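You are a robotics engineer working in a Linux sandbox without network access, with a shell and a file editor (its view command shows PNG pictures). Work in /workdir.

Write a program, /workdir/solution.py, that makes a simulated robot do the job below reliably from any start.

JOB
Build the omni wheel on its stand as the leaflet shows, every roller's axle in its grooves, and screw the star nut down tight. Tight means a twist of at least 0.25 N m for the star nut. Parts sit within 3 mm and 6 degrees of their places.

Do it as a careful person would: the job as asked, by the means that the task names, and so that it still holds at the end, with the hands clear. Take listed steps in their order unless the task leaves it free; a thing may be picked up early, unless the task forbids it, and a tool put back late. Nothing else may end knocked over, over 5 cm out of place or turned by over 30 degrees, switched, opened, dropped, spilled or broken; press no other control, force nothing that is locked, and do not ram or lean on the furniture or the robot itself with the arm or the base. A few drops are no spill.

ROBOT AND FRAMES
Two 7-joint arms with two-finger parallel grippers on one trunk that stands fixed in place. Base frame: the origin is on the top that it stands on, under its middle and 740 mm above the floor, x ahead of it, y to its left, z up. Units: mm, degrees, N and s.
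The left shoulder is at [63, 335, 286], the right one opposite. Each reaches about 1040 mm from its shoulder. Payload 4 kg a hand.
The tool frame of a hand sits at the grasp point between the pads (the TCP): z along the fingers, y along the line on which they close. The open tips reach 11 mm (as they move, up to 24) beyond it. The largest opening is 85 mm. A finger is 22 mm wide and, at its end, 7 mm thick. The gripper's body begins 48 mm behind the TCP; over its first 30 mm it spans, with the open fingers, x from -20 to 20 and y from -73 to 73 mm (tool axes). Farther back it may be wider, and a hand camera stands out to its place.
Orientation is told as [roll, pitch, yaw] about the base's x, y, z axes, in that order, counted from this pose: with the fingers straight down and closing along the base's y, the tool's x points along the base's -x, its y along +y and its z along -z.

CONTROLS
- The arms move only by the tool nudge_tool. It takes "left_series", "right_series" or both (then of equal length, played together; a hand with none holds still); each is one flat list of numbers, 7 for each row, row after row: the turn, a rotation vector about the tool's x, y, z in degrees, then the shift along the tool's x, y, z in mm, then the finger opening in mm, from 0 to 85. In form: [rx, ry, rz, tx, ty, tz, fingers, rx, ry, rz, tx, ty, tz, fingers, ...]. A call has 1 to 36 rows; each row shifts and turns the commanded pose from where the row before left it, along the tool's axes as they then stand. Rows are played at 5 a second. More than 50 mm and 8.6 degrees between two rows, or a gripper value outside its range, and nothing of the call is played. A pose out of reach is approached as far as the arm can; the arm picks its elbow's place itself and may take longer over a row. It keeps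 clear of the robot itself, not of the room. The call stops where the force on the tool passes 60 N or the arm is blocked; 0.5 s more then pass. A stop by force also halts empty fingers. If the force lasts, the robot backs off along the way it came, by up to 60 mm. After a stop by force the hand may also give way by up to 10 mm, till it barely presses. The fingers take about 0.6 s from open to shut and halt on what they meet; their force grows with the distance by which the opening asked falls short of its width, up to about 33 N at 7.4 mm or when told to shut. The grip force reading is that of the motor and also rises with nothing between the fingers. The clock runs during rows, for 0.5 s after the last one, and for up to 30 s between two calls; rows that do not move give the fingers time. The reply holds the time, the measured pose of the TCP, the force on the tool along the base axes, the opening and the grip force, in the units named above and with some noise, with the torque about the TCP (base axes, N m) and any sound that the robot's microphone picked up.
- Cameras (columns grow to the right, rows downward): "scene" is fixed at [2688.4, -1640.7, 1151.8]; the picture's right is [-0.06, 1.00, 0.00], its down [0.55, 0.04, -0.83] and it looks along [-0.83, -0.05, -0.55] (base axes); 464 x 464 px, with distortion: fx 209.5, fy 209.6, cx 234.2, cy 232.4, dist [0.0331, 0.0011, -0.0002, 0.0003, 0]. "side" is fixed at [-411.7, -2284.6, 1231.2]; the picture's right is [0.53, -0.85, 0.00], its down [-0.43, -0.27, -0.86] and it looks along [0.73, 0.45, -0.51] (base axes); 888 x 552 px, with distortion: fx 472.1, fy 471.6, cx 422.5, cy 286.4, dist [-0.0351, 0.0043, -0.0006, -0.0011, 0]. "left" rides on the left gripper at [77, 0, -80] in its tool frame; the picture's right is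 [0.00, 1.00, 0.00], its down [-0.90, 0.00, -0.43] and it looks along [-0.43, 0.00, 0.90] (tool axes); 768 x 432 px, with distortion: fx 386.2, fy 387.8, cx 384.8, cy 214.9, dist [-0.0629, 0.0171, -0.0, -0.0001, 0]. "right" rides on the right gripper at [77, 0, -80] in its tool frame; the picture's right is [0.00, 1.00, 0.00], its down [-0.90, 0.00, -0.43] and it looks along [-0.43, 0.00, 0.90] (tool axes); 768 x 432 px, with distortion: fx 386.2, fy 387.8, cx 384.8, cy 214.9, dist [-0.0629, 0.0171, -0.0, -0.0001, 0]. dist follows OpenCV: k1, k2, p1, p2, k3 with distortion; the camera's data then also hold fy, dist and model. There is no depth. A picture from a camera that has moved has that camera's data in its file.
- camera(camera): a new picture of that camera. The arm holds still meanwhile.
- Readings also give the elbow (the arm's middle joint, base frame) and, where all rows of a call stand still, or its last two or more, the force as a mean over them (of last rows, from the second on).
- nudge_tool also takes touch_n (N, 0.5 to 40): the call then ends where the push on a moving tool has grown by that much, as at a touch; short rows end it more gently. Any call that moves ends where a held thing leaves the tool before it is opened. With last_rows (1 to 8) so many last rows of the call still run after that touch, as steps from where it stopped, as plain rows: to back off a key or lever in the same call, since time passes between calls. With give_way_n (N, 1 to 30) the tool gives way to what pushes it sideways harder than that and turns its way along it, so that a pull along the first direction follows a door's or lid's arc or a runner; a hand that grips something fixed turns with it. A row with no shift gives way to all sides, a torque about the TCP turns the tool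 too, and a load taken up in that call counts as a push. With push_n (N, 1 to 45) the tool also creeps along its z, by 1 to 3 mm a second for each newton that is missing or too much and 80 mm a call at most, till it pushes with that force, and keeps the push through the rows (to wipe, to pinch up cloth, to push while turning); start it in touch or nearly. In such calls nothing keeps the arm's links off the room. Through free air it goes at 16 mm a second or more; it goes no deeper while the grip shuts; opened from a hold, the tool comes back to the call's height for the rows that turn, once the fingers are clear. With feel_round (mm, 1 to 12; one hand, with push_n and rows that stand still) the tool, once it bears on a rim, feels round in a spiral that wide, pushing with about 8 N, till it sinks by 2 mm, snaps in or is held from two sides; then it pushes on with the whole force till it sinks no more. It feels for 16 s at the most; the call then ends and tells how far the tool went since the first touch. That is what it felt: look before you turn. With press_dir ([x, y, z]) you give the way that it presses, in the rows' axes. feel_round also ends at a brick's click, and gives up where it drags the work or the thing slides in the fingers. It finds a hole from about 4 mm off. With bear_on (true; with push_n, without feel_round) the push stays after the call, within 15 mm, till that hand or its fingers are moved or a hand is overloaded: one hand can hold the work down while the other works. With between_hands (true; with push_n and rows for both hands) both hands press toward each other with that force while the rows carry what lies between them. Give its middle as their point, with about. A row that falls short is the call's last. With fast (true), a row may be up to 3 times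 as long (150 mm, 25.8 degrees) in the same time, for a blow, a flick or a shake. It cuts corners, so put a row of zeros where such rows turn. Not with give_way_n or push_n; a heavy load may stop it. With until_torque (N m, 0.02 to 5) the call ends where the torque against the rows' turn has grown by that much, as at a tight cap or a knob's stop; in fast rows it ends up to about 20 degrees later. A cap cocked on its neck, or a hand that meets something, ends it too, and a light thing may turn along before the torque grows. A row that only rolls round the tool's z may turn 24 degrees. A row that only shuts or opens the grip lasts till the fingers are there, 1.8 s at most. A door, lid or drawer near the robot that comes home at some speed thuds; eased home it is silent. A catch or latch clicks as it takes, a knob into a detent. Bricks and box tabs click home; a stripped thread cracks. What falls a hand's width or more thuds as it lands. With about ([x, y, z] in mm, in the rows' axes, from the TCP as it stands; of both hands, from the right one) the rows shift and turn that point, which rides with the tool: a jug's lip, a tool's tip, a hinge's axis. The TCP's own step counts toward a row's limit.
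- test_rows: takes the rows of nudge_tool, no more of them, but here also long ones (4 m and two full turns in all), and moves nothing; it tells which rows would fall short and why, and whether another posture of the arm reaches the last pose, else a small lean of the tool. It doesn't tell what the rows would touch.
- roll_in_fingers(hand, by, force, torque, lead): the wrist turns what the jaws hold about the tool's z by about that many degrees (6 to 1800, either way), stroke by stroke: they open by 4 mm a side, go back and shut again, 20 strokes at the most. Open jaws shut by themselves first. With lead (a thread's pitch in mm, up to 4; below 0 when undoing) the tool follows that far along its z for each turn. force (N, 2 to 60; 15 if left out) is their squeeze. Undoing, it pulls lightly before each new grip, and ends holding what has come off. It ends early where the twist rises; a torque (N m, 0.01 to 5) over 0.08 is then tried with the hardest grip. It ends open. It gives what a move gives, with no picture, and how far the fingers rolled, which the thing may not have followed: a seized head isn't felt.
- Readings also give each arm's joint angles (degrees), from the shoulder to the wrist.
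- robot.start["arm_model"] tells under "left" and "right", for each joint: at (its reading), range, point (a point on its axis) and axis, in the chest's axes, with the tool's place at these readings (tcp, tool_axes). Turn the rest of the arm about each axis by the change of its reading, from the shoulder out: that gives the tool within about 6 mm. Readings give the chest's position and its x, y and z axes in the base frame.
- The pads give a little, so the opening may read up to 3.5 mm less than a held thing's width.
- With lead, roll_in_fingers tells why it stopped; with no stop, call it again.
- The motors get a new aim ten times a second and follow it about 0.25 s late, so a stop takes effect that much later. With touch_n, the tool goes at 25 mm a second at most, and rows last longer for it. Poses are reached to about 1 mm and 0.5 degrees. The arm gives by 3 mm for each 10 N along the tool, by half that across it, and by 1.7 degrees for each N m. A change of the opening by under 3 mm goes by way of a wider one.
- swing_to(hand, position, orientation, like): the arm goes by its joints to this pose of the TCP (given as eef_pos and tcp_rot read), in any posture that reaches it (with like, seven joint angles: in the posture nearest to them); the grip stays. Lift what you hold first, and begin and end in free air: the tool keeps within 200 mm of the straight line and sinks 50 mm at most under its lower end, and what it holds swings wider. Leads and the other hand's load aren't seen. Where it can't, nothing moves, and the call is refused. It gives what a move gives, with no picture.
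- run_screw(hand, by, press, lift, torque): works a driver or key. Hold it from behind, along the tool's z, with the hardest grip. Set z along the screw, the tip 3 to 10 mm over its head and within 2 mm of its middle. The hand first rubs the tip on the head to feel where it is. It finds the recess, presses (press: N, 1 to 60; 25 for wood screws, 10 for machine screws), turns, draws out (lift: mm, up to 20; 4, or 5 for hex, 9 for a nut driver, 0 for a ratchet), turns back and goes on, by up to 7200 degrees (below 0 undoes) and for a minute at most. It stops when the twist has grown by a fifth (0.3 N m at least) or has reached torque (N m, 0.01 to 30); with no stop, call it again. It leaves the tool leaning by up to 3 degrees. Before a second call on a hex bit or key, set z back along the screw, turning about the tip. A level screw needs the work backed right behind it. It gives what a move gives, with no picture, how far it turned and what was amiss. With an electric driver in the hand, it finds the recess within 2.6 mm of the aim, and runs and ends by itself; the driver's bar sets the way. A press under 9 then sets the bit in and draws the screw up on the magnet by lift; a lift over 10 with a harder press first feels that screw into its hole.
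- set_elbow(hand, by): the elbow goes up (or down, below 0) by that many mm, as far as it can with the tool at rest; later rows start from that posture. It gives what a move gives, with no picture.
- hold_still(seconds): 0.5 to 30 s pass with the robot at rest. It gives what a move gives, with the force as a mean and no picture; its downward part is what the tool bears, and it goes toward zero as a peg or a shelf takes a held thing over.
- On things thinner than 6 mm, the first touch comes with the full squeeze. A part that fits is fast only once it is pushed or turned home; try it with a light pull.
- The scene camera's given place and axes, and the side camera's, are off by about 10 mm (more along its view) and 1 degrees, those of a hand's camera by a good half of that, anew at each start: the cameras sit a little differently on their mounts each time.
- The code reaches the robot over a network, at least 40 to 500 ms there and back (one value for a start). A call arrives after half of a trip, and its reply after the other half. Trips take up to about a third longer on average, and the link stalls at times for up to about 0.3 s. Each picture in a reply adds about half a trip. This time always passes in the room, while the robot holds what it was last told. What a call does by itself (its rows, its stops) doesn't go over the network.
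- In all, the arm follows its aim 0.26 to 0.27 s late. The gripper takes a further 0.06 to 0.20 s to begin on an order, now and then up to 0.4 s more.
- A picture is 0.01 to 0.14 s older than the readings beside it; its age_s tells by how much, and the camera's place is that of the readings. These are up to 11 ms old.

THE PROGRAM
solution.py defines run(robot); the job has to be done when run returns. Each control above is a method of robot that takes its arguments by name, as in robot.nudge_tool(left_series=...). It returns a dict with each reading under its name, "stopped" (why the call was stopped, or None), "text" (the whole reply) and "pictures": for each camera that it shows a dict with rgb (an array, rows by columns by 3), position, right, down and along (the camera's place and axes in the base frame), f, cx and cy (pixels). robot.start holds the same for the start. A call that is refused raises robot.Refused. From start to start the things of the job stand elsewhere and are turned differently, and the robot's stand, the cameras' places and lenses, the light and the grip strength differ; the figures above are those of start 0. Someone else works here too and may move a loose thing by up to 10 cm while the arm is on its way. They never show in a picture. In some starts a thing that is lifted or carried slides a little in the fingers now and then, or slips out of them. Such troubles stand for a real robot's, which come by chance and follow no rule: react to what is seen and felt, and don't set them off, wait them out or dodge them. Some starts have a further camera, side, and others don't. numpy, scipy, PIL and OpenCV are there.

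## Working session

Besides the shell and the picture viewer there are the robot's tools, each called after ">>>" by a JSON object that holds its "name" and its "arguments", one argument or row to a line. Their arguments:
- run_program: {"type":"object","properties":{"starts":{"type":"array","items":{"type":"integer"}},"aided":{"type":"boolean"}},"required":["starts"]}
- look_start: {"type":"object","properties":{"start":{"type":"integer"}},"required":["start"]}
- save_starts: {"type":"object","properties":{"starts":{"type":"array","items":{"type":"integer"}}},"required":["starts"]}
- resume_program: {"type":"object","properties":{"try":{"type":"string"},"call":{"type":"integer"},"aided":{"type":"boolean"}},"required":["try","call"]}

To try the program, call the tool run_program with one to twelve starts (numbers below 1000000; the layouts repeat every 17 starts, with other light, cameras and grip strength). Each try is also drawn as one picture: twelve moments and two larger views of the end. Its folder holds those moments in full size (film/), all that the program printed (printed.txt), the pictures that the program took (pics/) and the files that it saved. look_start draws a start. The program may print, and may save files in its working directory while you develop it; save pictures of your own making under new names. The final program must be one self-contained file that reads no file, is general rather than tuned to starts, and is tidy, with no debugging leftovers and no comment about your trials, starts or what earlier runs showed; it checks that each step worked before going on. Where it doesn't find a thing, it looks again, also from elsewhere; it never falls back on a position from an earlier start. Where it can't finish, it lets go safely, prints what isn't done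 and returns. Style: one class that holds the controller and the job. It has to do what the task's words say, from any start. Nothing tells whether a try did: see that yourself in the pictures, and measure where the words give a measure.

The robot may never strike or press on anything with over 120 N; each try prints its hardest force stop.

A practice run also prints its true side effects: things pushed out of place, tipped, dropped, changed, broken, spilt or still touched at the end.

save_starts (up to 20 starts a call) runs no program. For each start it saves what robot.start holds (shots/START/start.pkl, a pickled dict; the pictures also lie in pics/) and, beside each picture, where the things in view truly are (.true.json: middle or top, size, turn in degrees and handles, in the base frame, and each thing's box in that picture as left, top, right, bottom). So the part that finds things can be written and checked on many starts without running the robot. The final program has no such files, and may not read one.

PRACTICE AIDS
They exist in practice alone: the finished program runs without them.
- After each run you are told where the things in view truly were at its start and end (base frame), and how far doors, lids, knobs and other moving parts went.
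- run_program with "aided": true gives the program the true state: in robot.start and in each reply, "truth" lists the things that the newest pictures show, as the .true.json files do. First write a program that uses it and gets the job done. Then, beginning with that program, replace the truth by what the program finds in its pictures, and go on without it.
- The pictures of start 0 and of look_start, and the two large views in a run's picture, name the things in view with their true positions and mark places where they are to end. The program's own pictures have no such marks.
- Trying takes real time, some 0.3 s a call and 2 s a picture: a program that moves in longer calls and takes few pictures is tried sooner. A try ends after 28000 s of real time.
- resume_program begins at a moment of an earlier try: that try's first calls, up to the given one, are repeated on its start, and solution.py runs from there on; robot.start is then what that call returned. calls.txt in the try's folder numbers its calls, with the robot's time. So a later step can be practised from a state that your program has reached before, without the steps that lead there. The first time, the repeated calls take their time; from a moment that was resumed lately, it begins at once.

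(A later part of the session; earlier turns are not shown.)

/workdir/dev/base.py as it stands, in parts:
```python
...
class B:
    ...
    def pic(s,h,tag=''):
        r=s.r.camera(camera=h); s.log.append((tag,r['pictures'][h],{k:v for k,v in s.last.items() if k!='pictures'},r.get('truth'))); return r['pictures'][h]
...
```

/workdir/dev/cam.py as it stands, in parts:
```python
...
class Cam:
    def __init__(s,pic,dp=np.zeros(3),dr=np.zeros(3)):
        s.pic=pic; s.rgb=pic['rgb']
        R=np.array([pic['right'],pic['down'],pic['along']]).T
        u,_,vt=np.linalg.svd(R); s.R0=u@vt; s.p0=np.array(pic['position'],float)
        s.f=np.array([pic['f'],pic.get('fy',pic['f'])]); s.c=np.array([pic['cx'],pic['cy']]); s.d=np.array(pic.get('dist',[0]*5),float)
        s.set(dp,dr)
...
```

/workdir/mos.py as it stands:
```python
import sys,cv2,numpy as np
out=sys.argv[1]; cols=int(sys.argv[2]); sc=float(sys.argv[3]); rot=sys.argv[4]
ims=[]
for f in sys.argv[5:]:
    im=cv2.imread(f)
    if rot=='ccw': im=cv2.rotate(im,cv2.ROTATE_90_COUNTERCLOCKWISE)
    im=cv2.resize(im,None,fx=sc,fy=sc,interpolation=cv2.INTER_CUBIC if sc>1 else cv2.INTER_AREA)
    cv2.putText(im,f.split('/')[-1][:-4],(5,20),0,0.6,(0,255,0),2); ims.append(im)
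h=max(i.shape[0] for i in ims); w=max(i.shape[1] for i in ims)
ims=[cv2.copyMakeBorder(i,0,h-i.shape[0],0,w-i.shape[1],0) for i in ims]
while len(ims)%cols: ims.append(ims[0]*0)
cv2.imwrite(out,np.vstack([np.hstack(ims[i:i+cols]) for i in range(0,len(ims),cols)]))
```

```bash
cd /workdir; sed -e "s/\[\"right joints allow.*//; s/ F \[[^]]*\] w [0-9.]*//" runs/004_start0/printed.txt | grep -v "^TEST" | cut -c1-200 | sed -n 3,50p; ls runs/004_start0/pics/*right.png | xargs -n1 basename | tr '\n' ' '
```

```text
right t 8.0 to [ 480. -350.  330.] [ 0.  0. 90.] err [ 1.  -0.1  0. ] [-0.2 -0.1  0. ] q [8.1, 15.2, 14.7, 84.7, -3.7, 80.5, -83.3] None 
right t 11.2 to [ 520. -300.  300.] [  0.   0. 175.] err [0.1 0.2 0.2] [-0.  -0.1  0.1] q [2.4, 21.5, -1.8, 81.0, 0.7, 77.5, -9.1] None 
right t 13.4 to [ 524.9 -200.   374.7] [  0.   25.5 180. ] err [-1.5  4.8  0.5] [0.2 0.1 0.1] q [16.2, 6.5, -6.4, 92.6, 11.8, 57.7, -26.7] None 
right t 14.3 to [ 523.4 -195.2  375.2] [ -0.2  25.4 180. ] err [0. 0. 0.] [0. 0. 0.] q [16.2, 6.5, -6.4, 92.6, 11.8, 57.7, -26.7] None 
right t 15.7 to [ 674.1 -200.   335.6] [  0.  34. 180.] err [-1.1 -7.6 -0.3] [-0.1 -0.  -0.1] q [13.2, 21.7, -3.3, 84.1, 15.2, 42.4, -24.4] None 
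right t 17.4 to [ 674.1 -200.   335.6] [  0.  34. 180.] err [ 0.3  0.7 -0.5] [-0.1 -0.1 -0.1] q [14.4, 22.1, -3.0, 83.5, 15.8, 42.5, -25.6] None 
right t 18.3 to [ 674.1 -200.   335.6] [  0.  34. 180.] err [ 0.3  0.7 -0.6] [-0.1 -0.1 -0.1] q [14.4, 22.1, -3.0, 83.5, 15.8, 42.5, -25.6] None 
right t 21.2 to [ 323.4 -200.   295.8] [  0.   14.2 180. ] err [5.7 3.5 1.6] [ 0.1 -0.1 -0.2] q [22.0, -8.3, -10.4, 117.6, 7.1, 58.7, -35.6] None 
right t 22.9 to [ 323.4 -200.   295.8] [  0.   14.2 180. ] err [-1.7  0.6 -1.6] [-0.2 -0.   0.1] q [22.1, -9.2, -10.7, 118.9, 7.2, 58.4, -35.8] None 
right t 24.6 to [ 323.4 -200.   295.8] [  0.   14.2 180. ] err [-1.7  0.7 -1.6] [-0.2 -0.   0.1] q [22.1, -9.2, -10.7, 118.9, 7.2, 58.4, -35.8] None 
right t 26.2 to [ 480.9 -298.   220. ] [  0.   25.5 180. ] err [-4.6 -1.8 -2.9] [-0.   0.6  0.3] q [8.6, 6.7, 3.3, 124.2, 4.4, 24.4, -8.7] None 
right t 28.4 to [ 480.9 -298.    63.7] [  0.   25.5 180. ] err [1.  0.1 0.8] [ 0.1 -0.5 -0.3] q [12.1, 30.5, 7.8, 136.0, 5.3, -12.2, -12.0] None 
right t 31.1 to [ 514.7 -298.    75.8] [  0.  -11.4 180. ] err [ 1.8 -0.9  1.5] [-0.2 -0.5 -0.1] q [-0.7, 43.1, -6.8, 90.0, 4.6, 58.1, -7.7] None 
right t 34.3 to [ 480.9 -329.6   50.6] [-47.9  17.7 161.4] err [1.4 0.5 0.9] [-0.2 -0.7 -0.3] q [-70.8, 67.4, -54.1, 124.6, -14.6, 7.2, 43.9] None 
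right t 36.1 to [ 467.1 -285.9   45.3] [-37.1  39.2 124.4] err [  9.7 -24.2   4.3] [12.1  6.3 23.7] q [-62.9, 72.2, -58.4, 144.8, -12.4, -42.0, 31.7] None ['right hand out of reach, approached as far 
right t 38.0 to [ 516.  -262.9   63.7] [-0.  25.5 90. ] err [-34.6 -46.4 -13.4] [ 17.2 -34.4  68.7] q [-65.9, 96.4, -84.6, 145.1, -42.6, -65.9, 65.4] None ['right hand out of reach, approached as far 
right t 40.8 to [ 487.3 -330.6   55.6] [-51.6 -17.5 140.7] err [-1.   0.8 -0.6] [-0.1  0.  -0.1] q [-79.4, 100.1, -87.9, 116.3, -110.4, -46.6, 107.1] None 
right t 42.6 to [ 487.3 -330.6  220. ] [-51.6 -17.5 140.7] err [-1.2 -0.6  0.2] [-0.2 -0.  -0.1] q [-78.0, 84.0, -105.3, 113.4, -128.1, -54.1, 100.9] None 
right t 45.2 to [ 667.9 -122.   220. ] [  0.   25.5 180. ] err [ 0.1  1.4 -3.6] [-0.1  0.3  0.2] q [-10.6, 57.6, -77.9, 80.0, -100.7, -75.2, 111.7] None 
right t 47.0 to [ 667.9 -122.   140.7] [  0.   25.5 180. ] err [ 1.9 -0.7  2.8] [-0.  -0.2  0. ] q [-10.8, 62.5, -73.5, 86.0, -93.9, -69.1, 104.7] None 
right t 48.9 to [ 667.9 -122.    95.7] [  0.   25.5 180. ] err [ 1.  -0.8 -0.2] [-0.1  0.1 -0.1] q [-10.2, 66.2, -70.6, 88.1, -89.4, -66.3, 100.6] None 
right t 51.4 to [ 667.9 -160.8   97.7] [-39.7  20.1 164.1] err [-1.3 -0.2 -1.4] [-0.2 -0.  -0.1] q [-38.6, 80.4, -82.6, 99.6, -88.9, -38.3, 106.5] None 
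right t 54.3 to [ 682.5 -138.   114.8] [-20.7  -5.5 122.1] err [-1.9  0.1 -1.4] [-0.1  0.1 -0. ] q [-20.2, 70.1, -78.1, 78.7, -108.4, -62.0, 64.9] None 
right t 56.9 to [ 652.4 -124.3   99.3] [-31.3  28.5 133.8] err [-0.5 -0.1 -0.8] [-0.   0.2 -0.2] q [-11.7, 61.6, -63.3, 108.0, -64.1, -59.0, 32.4] None 
right t 60.1 to [ 690.1 -122.   118.5] [  0.   7. 180.] err [-1.8 -1.2  0.1] [-0.1  0.2 -0.2] q [-3.9, 70.6, -74.4, 57.5, -109.2, -83.8, 128.9] None 
right t 63.6 to [ 682.5 -180.5  113.5] [-33.5 -24.5 125.3] err [-0.6 -0.8 -1.3] [ 0.2  0.2 -0.2] q [-37.3, 79.6, -83.7, 83.1, -120.7, -48.3, 81.0] None 
right t 67.2 to [ 631.9 -272.    77.7] [  0.   25.5 180. ] err [-1.8 -0.6 -1.4] [-0.2  0.2 -0.2] q [-31.2, 62.9, -69.4, 105.3, -85.7, -56.7, 102.4] None 
right t 69.9 to [ 635.5 -285.2   78.3] [-28.8   8.9 145.2] err [-2.8  0.2 -1. ] [-0.1  0.3 -0.1] q [-46.1, 71.3, -77.1, 102.3, -97.7, -45.2, 91.0] None 
right t 72.6 to [ 655.1 -272.    87.6] [  0.    1.5 180. ] err [-2.   0.4  0.2] [-0.1  0.1 -0.5] q [-22.2, 70.5, -74.2, 70.3, -112.8, -81.7, 135.6] None 
right t 75.5 to [ 644.4 -245.1   77.7] [ -0.   25.5 130. ] err [-1.3 -1.1  0.5] [ 0.2  0.  -0.1] q [-9.5, 62.5, -59.4, 86.2, -98.5, -76.3, 60.1] None 
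right t 77.1 to [ 644.4 -245.1  220. ] [ -0.   25.5 130. ] err [-2.4  1.   3.4] [ 0.2 -0.  -0. ] q [-10.5, 51.6, -66.3, 77.1, -108.8, -87.1, 72.8] None 
right t 79.3 to [ 852.9 -227.   220. ] [  0.   25.5 180. ] err [ 2.1 -0.8 -6.8] [-0.1  0.6 -0.1] q [-4.5, 69.8, -75.3, 32.6, -101.5, -77.2, 152.2] None 
right t 81.3 to [ 852.9 -227.    79.7] [  0.   25.5 180. ] err [-2.4 -0.9  3.3] [-0.3 -0.3  0.1] q [-9.8, 77.1, -70.6, 48.4, -96.2, -64.2, 140.4] None 
right t 84.1 to [ 831.9 -227.    53.5] [ -0.   57.5 180. ] err [ 1.9 -0.6 -1.2] [-0.  -0.1 -0.2] q [-19.2, 79.5, -59.5, 88.3, -33.2, -53.2, 75.2] None 
right t 87.0 to [ 835.9 -236.3   67.7] [-46.6  22.7 127.8] err [ 1.  -0.  -2.1] [ 0.  -0.3  0.1] q [-30.3, 85.5, -76.3, 83.0, -53.7, -39.5, 62.0] None 
right t 88.5 to [ 835.9 -236.3  220. ] [-46.6  22.7 127.8] err [ 1.1  0.5 -1. ] [-0. -0. -0.] q [-30.4, 71.3, -82.9, 79.3, -77.1, -44.9, 75.9] None 
right t 90.9 to [ 474.9 -138.   220. ] [  0.   25.5 180. ] err [ 0.6  0.6 -4. ] [ 0.3 -0.3  0. ] q [-19.5, 45.7, -89.3, 114.7, -104.4, -73.4, 83.6] None 
right t 92.5 to [ 474.9 -138.   174.7] [  0.   25.5 180. ] err [-1.   0.8  0.9] [-0.1  0.4 -0.1] q [-16.5, 48.2, -83.9, 117.9, -99.9, -70.6, 78.7] None 
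right t 95.0 to [ 474.9 -170.8  153.7] [-39.7  20.1 164.1] err [ 0.7 -1.6  2.7] [-0.3  0.1 -0.3] q [-51.2, 70.7, -94.2, 133.6, -77.2, -44.5, 74.9] None 
right t 97.7 to [ 481.3 -179.7  150.7] [-51.6 -17.5 140.7] err [0.2 0.6 0.3] [0.2 0.  0.3] q [-59.8, 84.9, -93.5, 128.4, -90.3, -36.0, 60.7] None 
right t 101.1 to [ 514.7 -138.   174.8] [  0.  -11.4 180. ] err [ 0.5  1.  -2. ] [0.1 0.2 0.2] q [-11.4, 68.2, -88.1, 74.3, -122.0, -99.1, 115.7] None 
right t 105.2 to [ 510.  -196.4  154.8] [  0.  -55.6  90. ] err [ 0.5  0.8 -1. ] [0.3 0.4 0.5] q [-54.4, 84.5, -88.9, 100.1, -142.6, -52.9, 62.2] None 
right t 109.3 to [ 454.9 -144.3  143.8] [-50.4  24.9 123. ] err [11.2 -6.4  2.3] [ 9.7 12.8 -1.9] q [-25.0, 61.5, -85.6, 144.8, -56.2, -74.2, -6.4] None ['right hand out of reach, approached as far as
right t 113.0 to [ 520. -300.  300.] [  0.   0. 175.] err [-1.3 -1.   1.9] [-0.1  0.1  0. ] q [-36.3, 50.9, -93.3, 79.4, -128.2, -99.4, 127.5] None 
right t 116.2 to [ 520. -100.  400.] [ 0.  0. 90.] err [-2.4  0.9  1.2] [-0.3 -0.   0.1] q [2.8, 39.8, -65.2, 49.2, -142.3, -107.7, 41.2] None 
right t 118.0 to [ 520. -100.  400.] [ 0.  0. 90.] err [-2.5  0.8  1.2] [-0.3 -0.   0.1] q [2.8, 39.8, -65.3, 49.2, -142.3, -107.7, 41.3] None 
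[520.      64.666  434.8844] [-180.           64.53172813  -90.        ]
Traceback (most recent call last):
000_right.png 013_right.png 020_right.png 028_right.png 036_right.png 039_right.png 043_right.png 046_right.png 049_right.png 053_right.png 061_right.png 064_right.png 067_right.png 071_right.png 074_right.png 078_right.png 081_right.png 085_right.png 088_right.png 092_right.png 095_right.png 103_right.png 106_right.png 110_right.png 118_right.png 121_right.png 125_right.png 128_right.png 132_right.png 135_right.png 
```

```bash
cd /workdir; P=runs/004_start0/pics; python3 mos.py view/a.png 2 1 no $P/013_right.png $P/020_right.png $P/036_right.png $P/043_right.png $P/064_right.png $P/081_right.png $P/125_right.png $P/132_right.png
```

```text
(no output)
```

View /workdir/view/a.png

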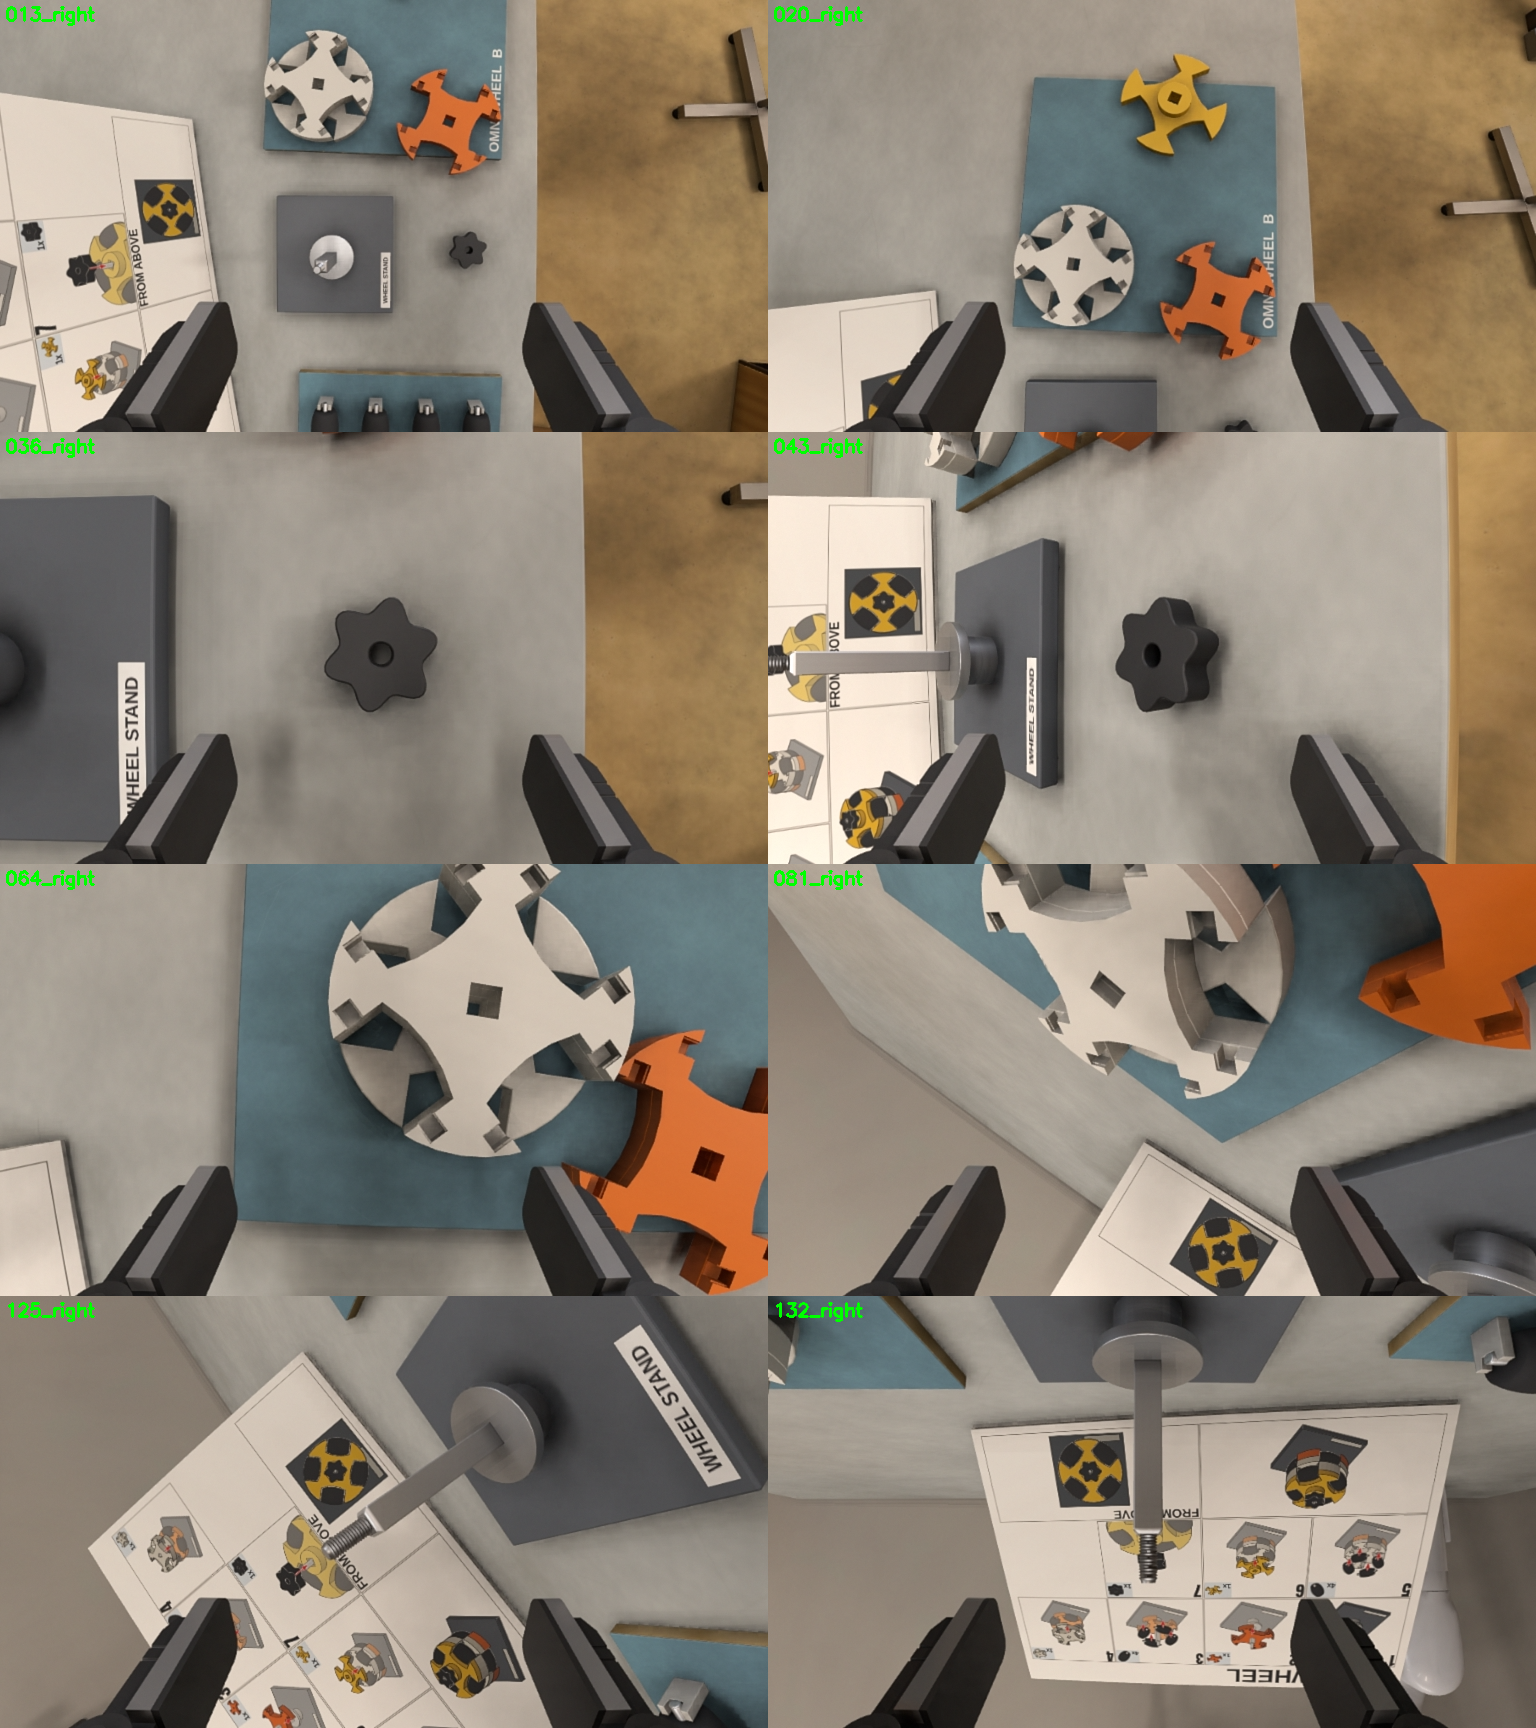

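```bash
cd /workdir; cat > dev/vis.py <<'E'
import numpy as np, cv2, json, glob, os
from types import SimpleNamespace as Rec
from scipy.spatial.transform import Rotation as Rot
def rotv(v): return cv2.Rodrigues(np.asarray(v,float))[0]
def rz(a): return rotv([0,0,np.radians(a)])
def pose(R=np.eye(3),p=(0,0,0)):
    T=np.eye(4);T[:3,:3]=R;T[:3,3]=p;return T
def inv(T): return pose(T[:3,:3].T,-T[:3,:3].T@T[:3,3])
def put(T,X): return X@T[:3,:3].T+T[:3,3]
def step(x): return pose(rotv(np.radians(x[3:6])),x[:3])
def ring(r,n=72):
    a=np.linspace(0,2*np.pi,n,endpoint=False); return np.c_[np.cos(a),np.sin(a)]*np.reshape(r,(-1,1))
def square(h): return np.array([[h,h],[-h,h],[-h,-h],[h,-h]],float)
def fourfold(q,turn=0): return np.vstack([q@rz(turn+90*k)[:2,:2].T for k in range(4)])
def prism_edges(poly,z0,z1,gap=2.5,top=True,bottom=True,walls=True):
    out=[]; d=np.roll(poly,-1,0)-poly; L=np.linalg.norm(d,axis=1); t=np.c_[d/L[:,None],0*L]; n=np.c_[t[:,1],-t[:,0],0*L]
    for i in range(len(poly)):
        k=max(1,int(L[i]/gap+.37))
        for z,up,use in((z1,1,top),(z0,-1,bottom)):
            if use:
                for f in (np.arange(k)+.5)/k: out.append([*(poly[i]+f*d[i]),z,*t[i],*n[i],0,0,up,0])
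        bend=np.cross(t[i-1],t[i])[2]
        if walls and bend>1e-6:
            k=max(1,int((z1-z0)/gap+.37))
            for f in (np.arange(k)+.5)/k: out.append([*poly[i],z0+f*(z1-z0),0,0,1,*n[i-1],*n[i],float(t[i-1]@t[i]>.85)])
    return np.array(out).reshape(-1,13)
def lathe_edges(prof,n=72):
    out=[];a=np.linspace(0,2*np.pi,n,endpoint=False);h=np.pi/n
    for (r0,z0),(r1,z1) in zip(prof[:-1],prof[1:]):
        L=np.hypot(r1-r0,z1-z0);dr,dz=(r1-r0)/L,(z1-z0)/L;r=(r0+r1)/2
        nn=lambda b:np.c_[dz*np.cos(b),dz*np.sin(b),-dr+0*b]
        out.append(np.c_[r*np.cos(a),r*np.sin(a),0*a+(z0+z1)/2,dr*np.cos(a),dr*np.sin(a),0*a+dz,nn(a-h),nn(a+h),0*a+1])
    return np.vstack(out)
RES=.25
def solid(edges,layers):
    half=max(abs(p).max() for _,_,ps in layers for p in ps)+1; n=int(2*half/RES)+2
    zs=sorted({z for l in layers for z in l[:2]}); m=np.zeros((len(zs)+1,n,n),np.uint8)
    for z0,z1,ps in layers:
        im=np.zeros((n,n),np.uint8); cv2.fillPoly(im,[np.round((p+half)/RES*16).astype(np.int32) for p in ps],1,shift=4)
        m[zs.index(z0)+1:zs.index(z1)+1]|=im
    e=np.vstack(edges)
    return Rec(P=e[:,:3],T=e[:,3:6],A=e[:,6:9],B=e[:,9:12],smooth=e[:,12]>0,zs=np.array(zs),mask=m>0,half=half)
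def inside(m,X):
    ij=np.clip(np.round((X[...,:2]+m.half)/RES).astype(int),0,m.mask.shape[1]-1)
    return m.mask[np.searchsorted(m.zs,X[...,2]),ij[...,1],ij[...,0]]
def view(pic):
    R=np.array([pic['right'],pic['down'],pic['along']]).T;u,_,vt=np.linalg.svd(R)
    return Rec(rgb=pic['rgb'],img=cv2.GaussianBlur(pic['rgb'].astype(np.float32),(0,0),.7),T=pose(u@vt,pic['position']),f=np.array([pic['f'],pic.get('fy',pic['f'])]),c=np.array([pic['cx'],pic['cy']]),d=np.array(pic.get('dist',[0]*5),float))
def proj(v,Y):
    z=np.maximum(Y[...,2],1); x=np.clip(Y[...,0]/z,-2,2);y=np.clip(Y[...,1]/z,-2,2);r2=x*x+y*y;k1,k2,p1,p2,k3=v.d;g=1+r2*(k1+r2*(k2+r2*k3))
    return np.stack([x*g+2*p1*x*y+p2*(r2+2*x*x),y*g+p1*(r2+2*y*y)+2*p2*x*y],-1)*v.f+v.c
def visible(m,M,v,others=()):
    """M: object in camera frame"""
    eye=inv(M)[:3,3]; d=eye-m.P; d/=np.linalg.norm(d,axis=1)[:,None]
    a=(d*m.A).sum(1);b=(d*m.B).sum(1)
    ok=np.where(m.smooth,a*b<0,(np.maximum(a,b)>.1))
    uv=proj(v,put(M,m.P)); h,w=v.img.shape[:2]
    ok&=(uv[:,0]>5)&(uv[:,0]<w-6)&(uv[:,1]>5)&(uv[:,1]<h-6)
    i=np.flatnonzero(ok); o=m.A[i]+m.B[i]; o/=np.linalg.norm(o,axis=1)[:,None]
    s=np.r_[np.arange(.5,12,.7),np.arange(12,100,1.5)]
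    X=(m.P[i]+.5*o)[:,None]+d[i][:,None]*s[:,None]
    hid=inside(m,X).any(1)
    for mo,Mo in others: hid|=inside(mo,put(inv(Mo)@M,X)).any(1)
    return i[~hid]
def match(m,M,v,i,L,thr=2.):
    uv=proj(v,put(M,m.P[i])); t=proj(v,put(M,m.P[i]+.1*m.T[i]))-uv; ln=np.linalg.norm(t,axis=1); t/=ln[:,None]+1e-9; n=np.c_[-t[:,1],t[:,0]]
    s=np.arange(-L-1.5,L+1.51,.5)
    prof=0
    for k in(-1.5,0,1.5):
        q=(uv[:,None]+k*t[:,None]+s[:,None]*n[:,None]).astype(np.float32)
        prof=prof+cv2.remap(v.img,q[...,0],q[...,1],cv2.INTER_CUBIC,borderMode=cv2.BORDER_REPLICATE)/3
    g=np.linalg.norm(prof[:,4:]-prof[:,:-4],axis=2)/2; s=s[3:-3]
    c=g[:,1:-1]; pk=(c>=g[:,:-2])&(c>g[:,2:])&(c>thr)
    sc=np.where(pk,np.sqrt(c)/(1+(s/(.6*L))**2),0); j=sc.argmax(1); r=np.arange(len(i))
    g0,g1,g2=g[r,j],g[r,j+1],g[r,j+2]
    off=s[j]+.25*(g0-g2)/np.minimum(g0-2*g1+g2,-1e-6)
    ok=sc[r,j]>0
    return Rec(i=i[ok],uv=(uv+off[:,None]*n)[ok],n=n[ok],w=np.sqrt(np.minimum(g1[ok]/12,1)),tried=len(i),off=off[ok])
def resid(P,M,v,e): return ((proj(v,put(M,P))-e.uv)*e.n).sum(1)
def load(run,cam='right'):
    out={}
    for f in sorted(glob.glob(f'{run}/pics/*_{cam}.png')):
        p=json.load(open(f[:-4]+'.json')); p['rgb']=cv2.imread(f)[:,:,::-1].copy(); out[int(os.path.basename(f).split('_')[0])]=view(p)
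    return out
def draw(v,m,M,i=None,sc=2,crop=True,gain=1.):
    i=visible(m,M,v) if i is None else i
    im=cv2.resize(np.clip(v.rgb[:,:,::-1]*gain,0,255).astype(np.uint8),None,fx=sc,fy=sc,interpolation=cv2.INTER_CUBIC); uv=(proj(v,put(M,m.P[i]))+.5)*sc-.5
    for p in uv: cv2.circle(im,tuple(np.round(p*16).astype(int)),14,(0,255,0),-1,cv2.LINE_AA,4)
    if crop and len(uv):
        a=np.maximum(uv.min(0)-20,0).astype(int);b=(uv.max(0)+20).astype(int); im=im[a[1]:b[1],a[0]:b[0]]
    return im
def tile(ims,W=1700):
    rows=[[]]
    for im in ims:
        if rows[-1] and sum(i.shape[1] for i in rows[-1])+im.shape[1]>W: rows.append([])
        rows[-1].append(im)
    out=[]
    for r in rows:
        h=max(i.shape[0] for i in r); x=np.hstack([cv2.copyMakeBorder(i,0,h-i.shape[0],0,0,0) for i in r]); out.append(x)
    w=max(x.shape[1] for x in out)
    return np.vstack([cv2.copyMakeBorder(x,0,0,0,w-x.shape[1],0) for x in out])
E
cat > dev/measure.py <<'E'
import sys; sys.path.insert(0,'/workdir/dev')
from vis import *
np.set_printoptions(precision=3,suppress=True,linewidth=160)
G=dict(R=61,pw=23,f0=28,f1=29.1,f2=32.4,g0=41.9,g1=50.1,gl=32,gd=8,hole=6.2,H=18,yH=12,yT=24,boss=20,yhole=6.2,
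 base=70,bz=12,col=25,cz0=30,cz1=36,post=6,pz=113,stud=4,sz=138,nz=19,n0=19.5,n1=3,n2=0.,nh=4.2,rr=16,re=12,rl=22,ar=3.5,al=31,wH=36,wL=18,whole=6.2)
def outline(g,groove,turn=0):
    a0=np.arcsin(g['pw']/g['R']);a=np.linspace(a0,np.pi/2-a0,13)
    side=[(g['f1'],g['pw']/2),(g['f2'],g['pw'])]+([(g['g0'],g['pw']),(g['g0'],g['gl']),(g['g1'],g['gl']),(g['g1'],g['pw'])] if groove else [])
    side=np.array(side); q=np.vstack([side[::-1]*[1,-1],[[g['f0'],0]],side,np.c_[np.cos(a),np.sin(a)]*g['R']])
    return fourfold(q,turn)
def layer(g,z0,z1,hole,groove,turn,top=True):
    o=outline(g,False,turn);og=outline(g,groove,turn);h=square(hole)[::-1]
    e=[prism_edges(og,z1-g['gd'],z1,bottom=False,walls=False,top=top),prism_edges(o,z0,z1,top=False)]
    return e,[(z0,z1-g['gd'],[o,h]),(z1-g['gd'],z1,[og,h])]
def orange(g):
    e,l=layer(g,0,g['H'],g['hole'],True,0); return e+[prism_edges(square(g['hole'])[::-1],0,g['H'])],l
def white(g):
    e,l=layer(g,0,g['wL'],g['whole'],False,0,False); e2,l2=layer(g,g['wL'],g['wH'],g['whole'],True,45); return e+e2+[prism_edges(square(g['whole'])[::-1],0,g['wH'])],l+l2
def yellow(g):
    e,l=layer(g,0,g['yH'],g['yhole'],False,45);h=square(g['yhole'])[::-1]
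    return e+[prism_edges(ring(g['boss']),g['yH'],g['yT'],bottom=False),prism_edges(h,0,g['yT'])],l+[(g['yH'],g['yT'],[ring(g['boss']),h])]
def stand(g):
    l=[(0,g['bz'],[square(g['base'])]),(g['cz0'],g['cz1'],[ring(g['col'])]),(g['cz1'],g['pz'],[square(g['post'])]),(g['pz'],g['sz'],[ring(g['stud'],24)])]
    return [prism_edges(p[0],a,b) for a,b,p in l],l
def nut(g):
    a=np.linspace(0,2*np.pi,96,endpoint=False); o=ring(g['n0']+g['n1']*np.cos(6*a)+g['n2']*np.cos(12*a),96);h=ring(g['nh'],24)[::-1]
    return [prism_edges(o,0,g['nz']),prism_edges(h,0,g['nz'])],[(0,g['nz'],[o,h])]
def roller(g):
    z=np.linspace(-g['rl'],g['rl'],19); r=g['rr']-(g['rr']-g['re'])*(z/g['rl'])**2
    e=[lathe_edges(np.c_[r,z]),prism_edges(ring(g['re'],36),-g['rl'],g['rl'],walls=False),prism_edges(ring(g['ar'],24),-g['al'],g['al'])]
    return e,[(z[i],z[i+1],[ring(min(r[i],r[i+1]))]) for i in range(18)]+[(-g['al'],g['al'],[ring(g['ar'])])]
A=load('runs/003_start7');B=load('runs/004_start0')
RY=rotv([0,np.pi/2,0])
O=[(orange,pose(rz(-83),[505,-312,0]),0,[A[k] for k in(10,13,17,20,24,27,31,34,38,41)]),
(yellow,pose(rz(148),[704,-280,10]),0,[A[k] for k in(107,110,114,117)]),
(stand,pose(rz(176),[491,-84,0]),0,[A[k] for k in(82,85,89,92,96,99)]),
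(roller,pose(rz(-7)@RY,[316,-260,29]),0,[A[k] for k in(49,53,56,60,63,67)]),
(nut,pose(rz(107),[516,-298,0]),1,[B[k] for k in(13,36,39,43,46,49,53)]),
(white,pose(rz(-8),[736,-163,10]),1,[B[k] for k in(61,64,67,71,74,78,81)]),
(orange,pose(rz(-21),[667,-272,10]),1,[B[k] for k in(13,20,85,88,92,95)]),
(yellow,pose(rz(-23),[888,-227,10]),1,[B[k] for k in(20,103,106,110)]),
(stand,pose(rz(0),[510,-138,0]),1,[B[k] for k in(13,43,118,121,125,128,132,135)])]
HE=[step([1.2,-1,17.6,-.235,-.2,-.55]),np.eye(4)]
T=[o[1] for o in O]
keys=list(G)
for it,L in enumerate([14,12,10,8,6,5,4,3,3,2.5,2.5,2.5]):
    free=keys if it>=3 else []
    n=12+6*len(O)+len(free); Hs=np.zeros((n,n));bs=np.zeros(n);st=[]
    for k,(fn,_,c,vs) in enumerate(O):
        m=solid(*fn(G)); dP={}
        for j,key in enumerate(free):
            P=np.vstack(fn({**G,key:G[key]+1e-5})[0])[:,:3]
            if P.shape==m.P.shape and abs(P-m.P).max()>0: dP[j]=(P-m.P)/1e-5
        rs=[]
        for v in vs:
            Mf=lambda a,b:inv(v.T@HE[c]@step(a))@T[k]@step(b)
            z=np.zeros(6);M=Mf(z,z); e=match(m,M,v,visible(m,M,v),L); P=m.P[e.i]; r=resid(P,M,v,e); J=np.zeros((len(r),n))
            for j,d in enumerate(np.eye(6)*1e-3):
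                J[:,6*c+j]=(resid(P,Mf(d,z),v,e)-r)/1e-3; J[:,12+6*k+j]=(resid(P,Mf(z,d),v,e)-r)/1e-3
            for j,d in dP.items(): J[:,12+6*len(O)+j]=(resid(P+1e-3*d[e.i],M,v,e)-r)/1e-3
            w=e.w**2/(1+(r/(L/5))**2); Hs+=J.T@(J*w[:,None]); bs-=J.T@(w*r); rs.append(np.median(abs(r)))
        st.append(np.round(rs,2))
    x=np.linalg.solve(Hs+np.eye(n)*3,bs)*1.3
    for c in(0,1): HE[c]=HE[c]@step(x[6*c:])
    for k in range(len(O)): T[k]=T[k]@step(x[12+6*k:])
    for j,key in enumerate(free): G[key]+=x[12+6*len(O)+j]
for h in HE: print('HE',h[:3,3],Rot.from_matrix(h[:3,:3]).as_rotvec(degrees=True))
for k in range(len(O)): print(O[k][0].__name__,T[k][:3,3],Rot.from_matrix(O[k][1][:3,:3].T@T[k][:3,:3]).as_rotvec(degrees=True),st[k])
print({k:round(float(v),2) for k,v in G.items()})
import pickle; pickle.dump((HE,T,G),open('dev/meas.pkl','wb'))
ims=[]
for k,j in((0,5),(1,2),(3,3),(4,3),(5,2),(8,6)):
    fn,_,c,vs=O[k];v=vs[j]; ims.append(draw(v,solid(*fn(G)),inv(v.T@HE[c])@T[k],sc=3 if k in(3,4) else 2,gain=1.3))
cv2.imwrite('view/a.png',tile(ims))
E
time python3 dev/measure.py
```

```text
HE [ 1.192 -1.552 17.021] [-0.354 -0.219 -0.514]
HE [ 0.275 -2.454  4.404] [-0.436  0.469 -0.171]
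orange [ 505.075 -312.166   -0.534] [-0.017 -0.037 -0.447] [0.33 0.16 0.27 0.25 0.21 0.22 0.22 0.22 0.29 0.19]
yellow [ 703.986 -280.607    9.589] [-0.071 -0.036 -0.406] [0.24 0.34 0.22 0.3 ]
stand [490.82  -84.016  -1.094] [-0.091 -0.126 -0.53 ] [0.46 0.28 0.3  0.21 0.3  0.25]
roller [ 316.075 -260.372   28.174] [ 0.136 -0.274  0.825] [0.26 0.29 0.34 0.38 0.3  0.43]
nut [ 515.527 -297.847   -0.819] [ 0.89  -0.271 -0.245] [0.41 0.29 0.51 0.45 0.52 0.23 0.43]
white [ 735.798 -163.234    9.739] [-0.043  0.047 -0.383] [1.05 0.18 0.49 0.16 0.3  0.32 0.18]
orange [ 666.513 -272.095   10.112] [-0.086  0.013  0.419] [0.22 0.2  0.21 0.21 0.14 0.22]
yellow [ 887.337 -227.211    9.992] [0.022 0.152 0.512] [0.15 0.15 0.22 0.2 ]
stand [ 509.47  -137.705   -0.654] [0.103 0.09  0.096] [0.31 0.22 0.25 0.23 0.19 0.31 0.21 0.3 ]
{'R': 60.94, 'pw': 23.33, 'f0': 28.1, 'f1': 29.2, 'f2': 32.63, 'g0': 41.99, 'g1': 50.36, 'gl': 31.95, 'gd': 8.0, 'hole': 6.26, 'H': 17.84, 'yH': 11.42, 'yT': 23.41, 'boss': 18.91, 'yhole': 6.38, 'base': 69.89, 'bz': 14.57, 'col': 24.93, 'cz0': 36.43, 'cz1': 41.92, 'post': 5.96, 'pz': 116.94, 'stud': 3.21, 'sz': 138.28, 'nz': 19.18, 'n0': 19.36, 'n1': 2.94, 'n2': 0.08, 'nh': 4.64, 'rr': 16.44, 're': 12.39, 'rl': 21.69, 'ar': 2.5, 'al': 30.99, 'wH': 35.93, 'wL': 14.38, 'whole': 6.34}
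real	1m55.387s
user	2m8.547s
sys	0m1.189s
```

View /workdir/view/a.png

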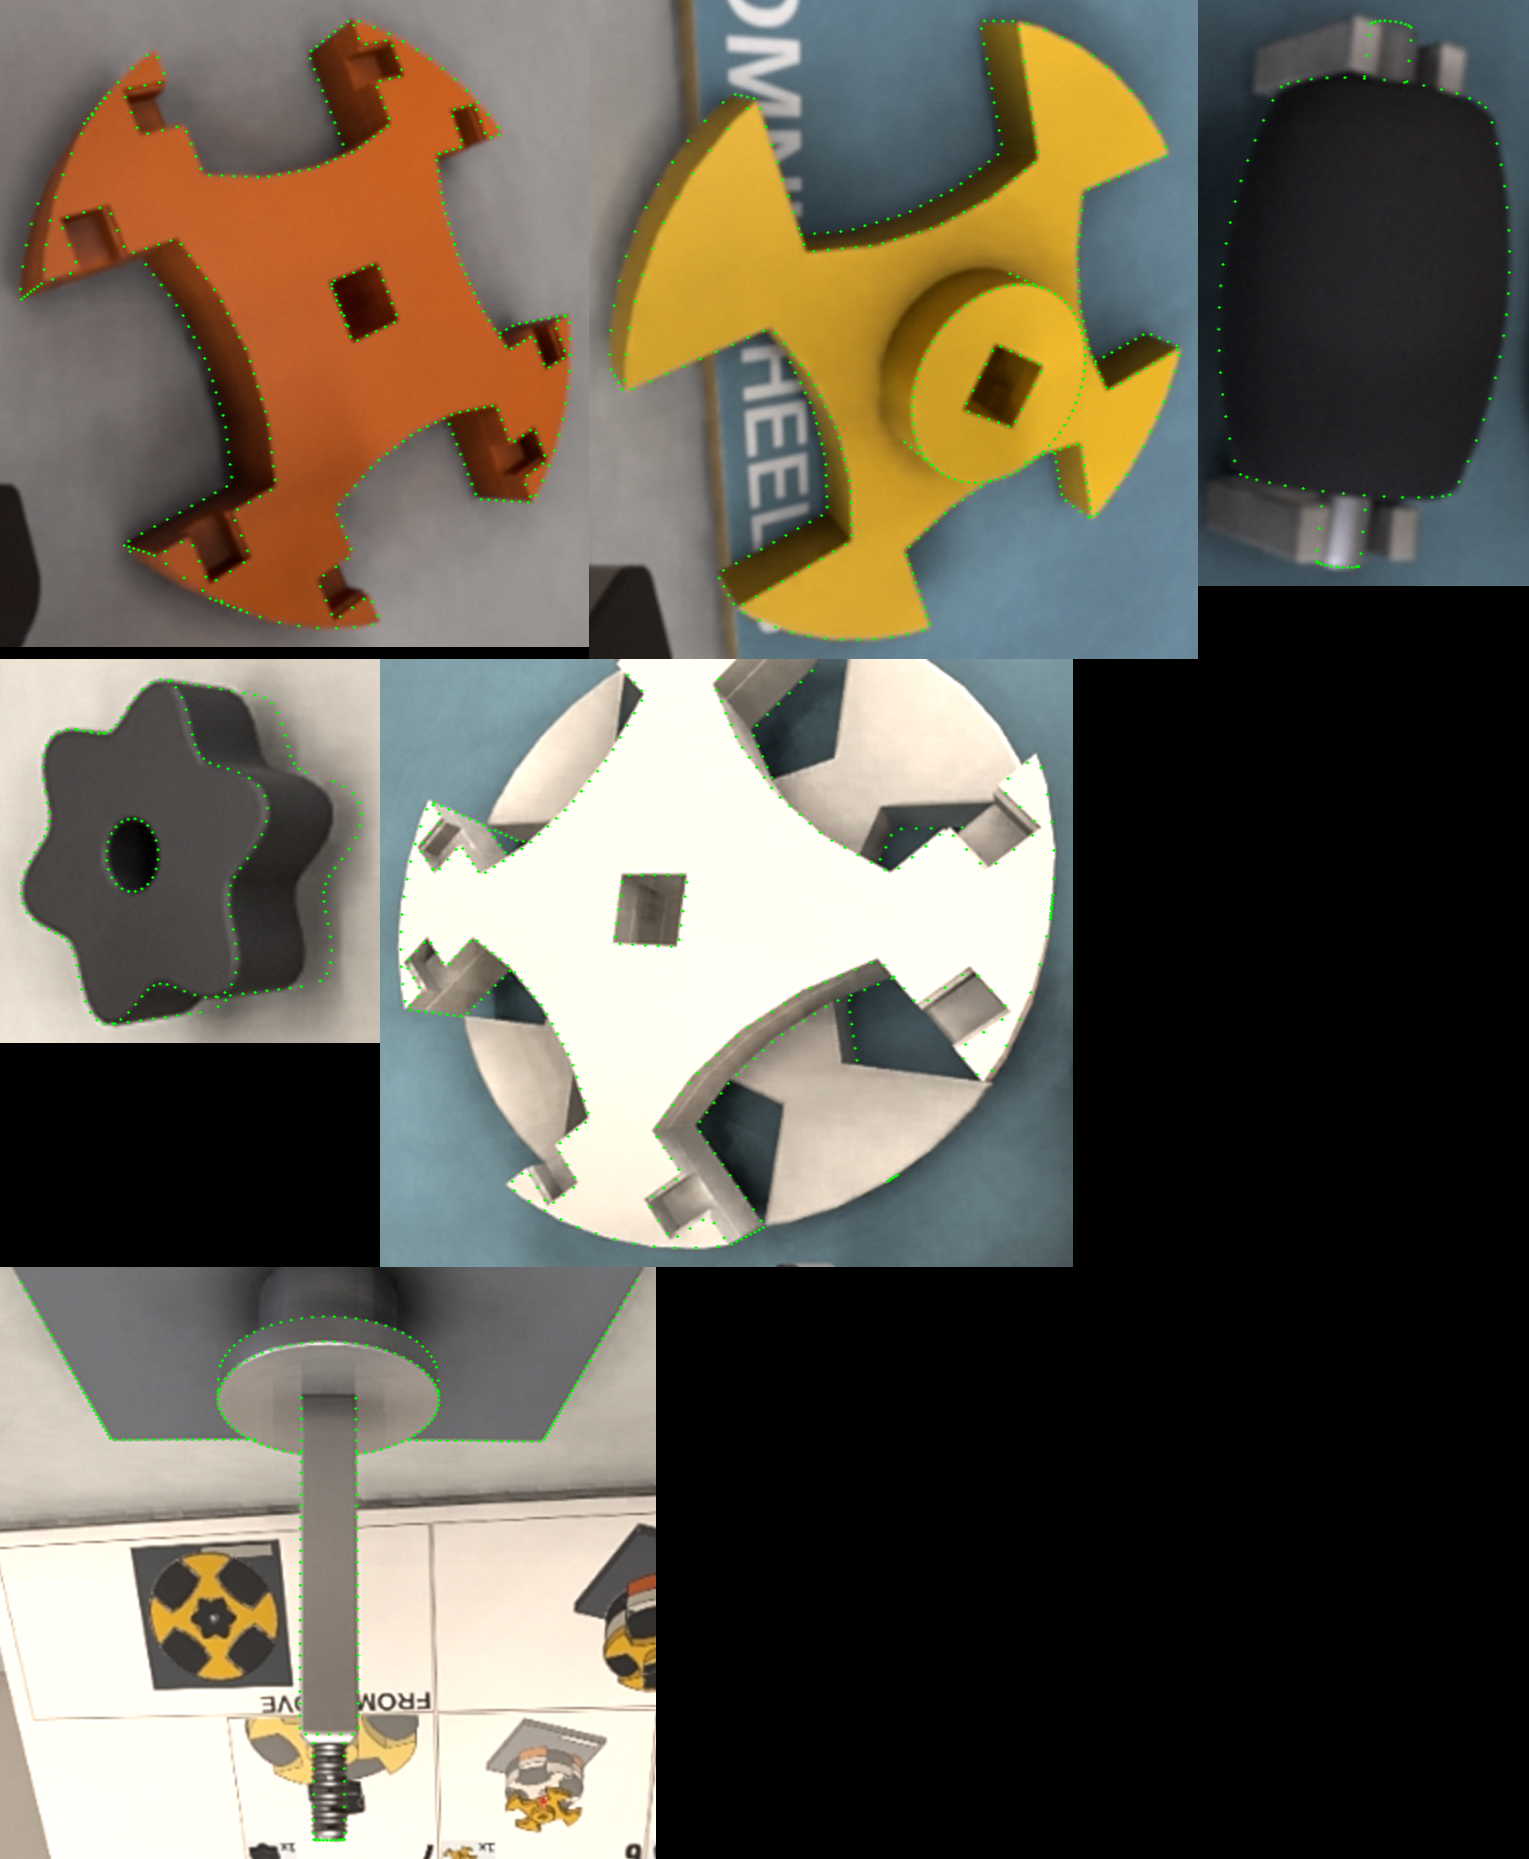

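```bash
cd /workdir; python3 - <<'E'
s=open('dev/measure.py').read()
s=s.replace("def outline(","import pickle\nHE0,T0,G0=pickle.load(open('dev/meas.pkl','rb')); G.update(G0); G.update(gd=6.7,wL=12,wU=12,nb=5,nbr=11,ar=3,stud=3.8,rl=21.7,foot=15)\ndef outline(")
s=s.replace("    return e,[(z0,z1-g['gd']","""    if groove:
        for sg in (1,-1):
            q=np.array([[g['g0'],sg*g['pw']],[g['g1'],sg*g['pw']]])[::sg][::-1][::-1]
            for k in range(4):
                e.append(prism_edges(q@rz(turn+90*k)[:2,:2].T,z0,z1-g['gd'],bottom=False,walls=False)[:3])
    return e,[(z0,z1-g['gd']""")
s=s.replace("0,False,0,False)","0,False,0,True)").replace("g['whole'],False,0,False)","g['whole'],False,0,True)").replace("layer(g,g['wL'],g['wH']","layer(g,g['wU'],g['wH']")
s=s.replace("prism_edges(og,z1-g['gd'],z1,bottom=False,walls=False,top=top)","prism_edges(og,z0,z1,bottom=False,walls=False,top=top)")
s=s.replace("[prism_edges(o,0,g['nz']),prism_edges(h,0,g['nz'])],[(0,g['nz'],[o,h])]","[prism_edges(o,g['nb'],g['nz']),prism_edges(h,0,g['nz'])],[(g['nb'],g['nz'],[o,h])]")
s=s.replace("l=[(0,g['bz'],[square(g['base'])]),","l=[(0,g['bz'],[square(g['base'])]),(g['bz'],g['cz0'],[ring(g['foot'])]),")
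s=s.replace("keys=list(G)","keys=list(G);HE=HE0;T=T0").replace("[14,12,10,8,6,5,4,3,3,2.5,2.5,2.5]","[5,5,4,3,3,2.5]").replace("it>=3","it>=0").replace("open('dev/meas.pkl','wb')","open('dev/meas2.pkl','wb')")
s=s.replace("((0,5),(1,2),(3,3),(4,3),(5,2),(8,6))","((6,3),(4,5),(5,6),(5,2))")
open('dev/measure2.py','w').write(s)
E
time python3 dev/measure2.py | tail -12
```

```text
HE [ 1.191 -1.551 16.998] [-0.354 -0.218 -0.513]
HE [ 0.281 -2.436  4.37 ] [-0.436  0.468 -0.173]
orange [ 505.076 -312.167   -0.533] [-0.027 -0.035 -0.448] [0.34 0.18 0.27 0.25 0.24 0.24 0.23 0.24 0.31 0.22]
yellow [ 703.986 -280.606    9.59 ] [-0.074 -0.036 -0.406] [0.25 0.33 0.22 0.3 ]
stand [490.817 -84.014  -1.094] [-0.095 -0.131 -0.529] [0.46 0.3  0.3  0.23 0.3  0.27]
roller [ 316.079 -260.375   28.197] [ 0.146 -0.277  0.805] [0.28 0.26 0.37 0.35 0.29 0.43]
nut [ 515.57  -297.815   -0.607] [ 0.703 -0.259 -0.283] [0.3  0.27 0.41 0.4  0.51 0.19 0.39]
white [ 735.83 -163.29    9.75] [-0.088 -0.017 -0.372] [1.1  0.18 0.47 0.19 0.31 0.28 0.18]
orange [ 666.502 -272.101   10.128] [-0.089  0.01   0.419] [0.24 0.21 0.23 0.22 0.14 0.24]
yellow [ 887.315 -227.212   10.   ] [0.023 0.154 0.516] [0.15 0.14 0.21 0.19]
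stand [ 509.458 -137.705   -0.645] [0.104 0.085 0.094] [0.32 0.24 0.24 0.23 0.2  0.3  0.22 0.31]
{'R': 60.95, 'pw': 23.34, 'f0': 28.11, 'f1': 29.2, 'f2': 32.62, 'g0': 42.0, 'g1': 50.36, 'gl': 31.96, 'gd': 7.2, 'hole': 6.26, 'H': 17.84, 'yH': 11.41, 'yT': 23.41, 'boss': 18.92, 'yhole': 6.38, 'base': 69.89, 'bz': 14.57, 'col': 24.93, 'cz0': 36.42, 'cz1': 41.91, 'post': 5.96, 'pz': 116.96, 'stud': 3.27, 'sz': 138.18, 'nz': 18.95, 'n0': 19.38, 'n1': 2.94, 'n2': 0.08, 'nh': 4.63, 'rr': 16.44, 're': 12.39, 'rl': 21.7, 'ar': 2.42, 'al': 31.0, 'wH': 35.94, 'wL': 14.48, 'whole': 6.34, 'wU': 14.41, 'nb': 6.06, 'nbr': 11.0, 'foot': 15.63}
real	1m19.671s
user	1m27.142s
sys	0m0.859s
```

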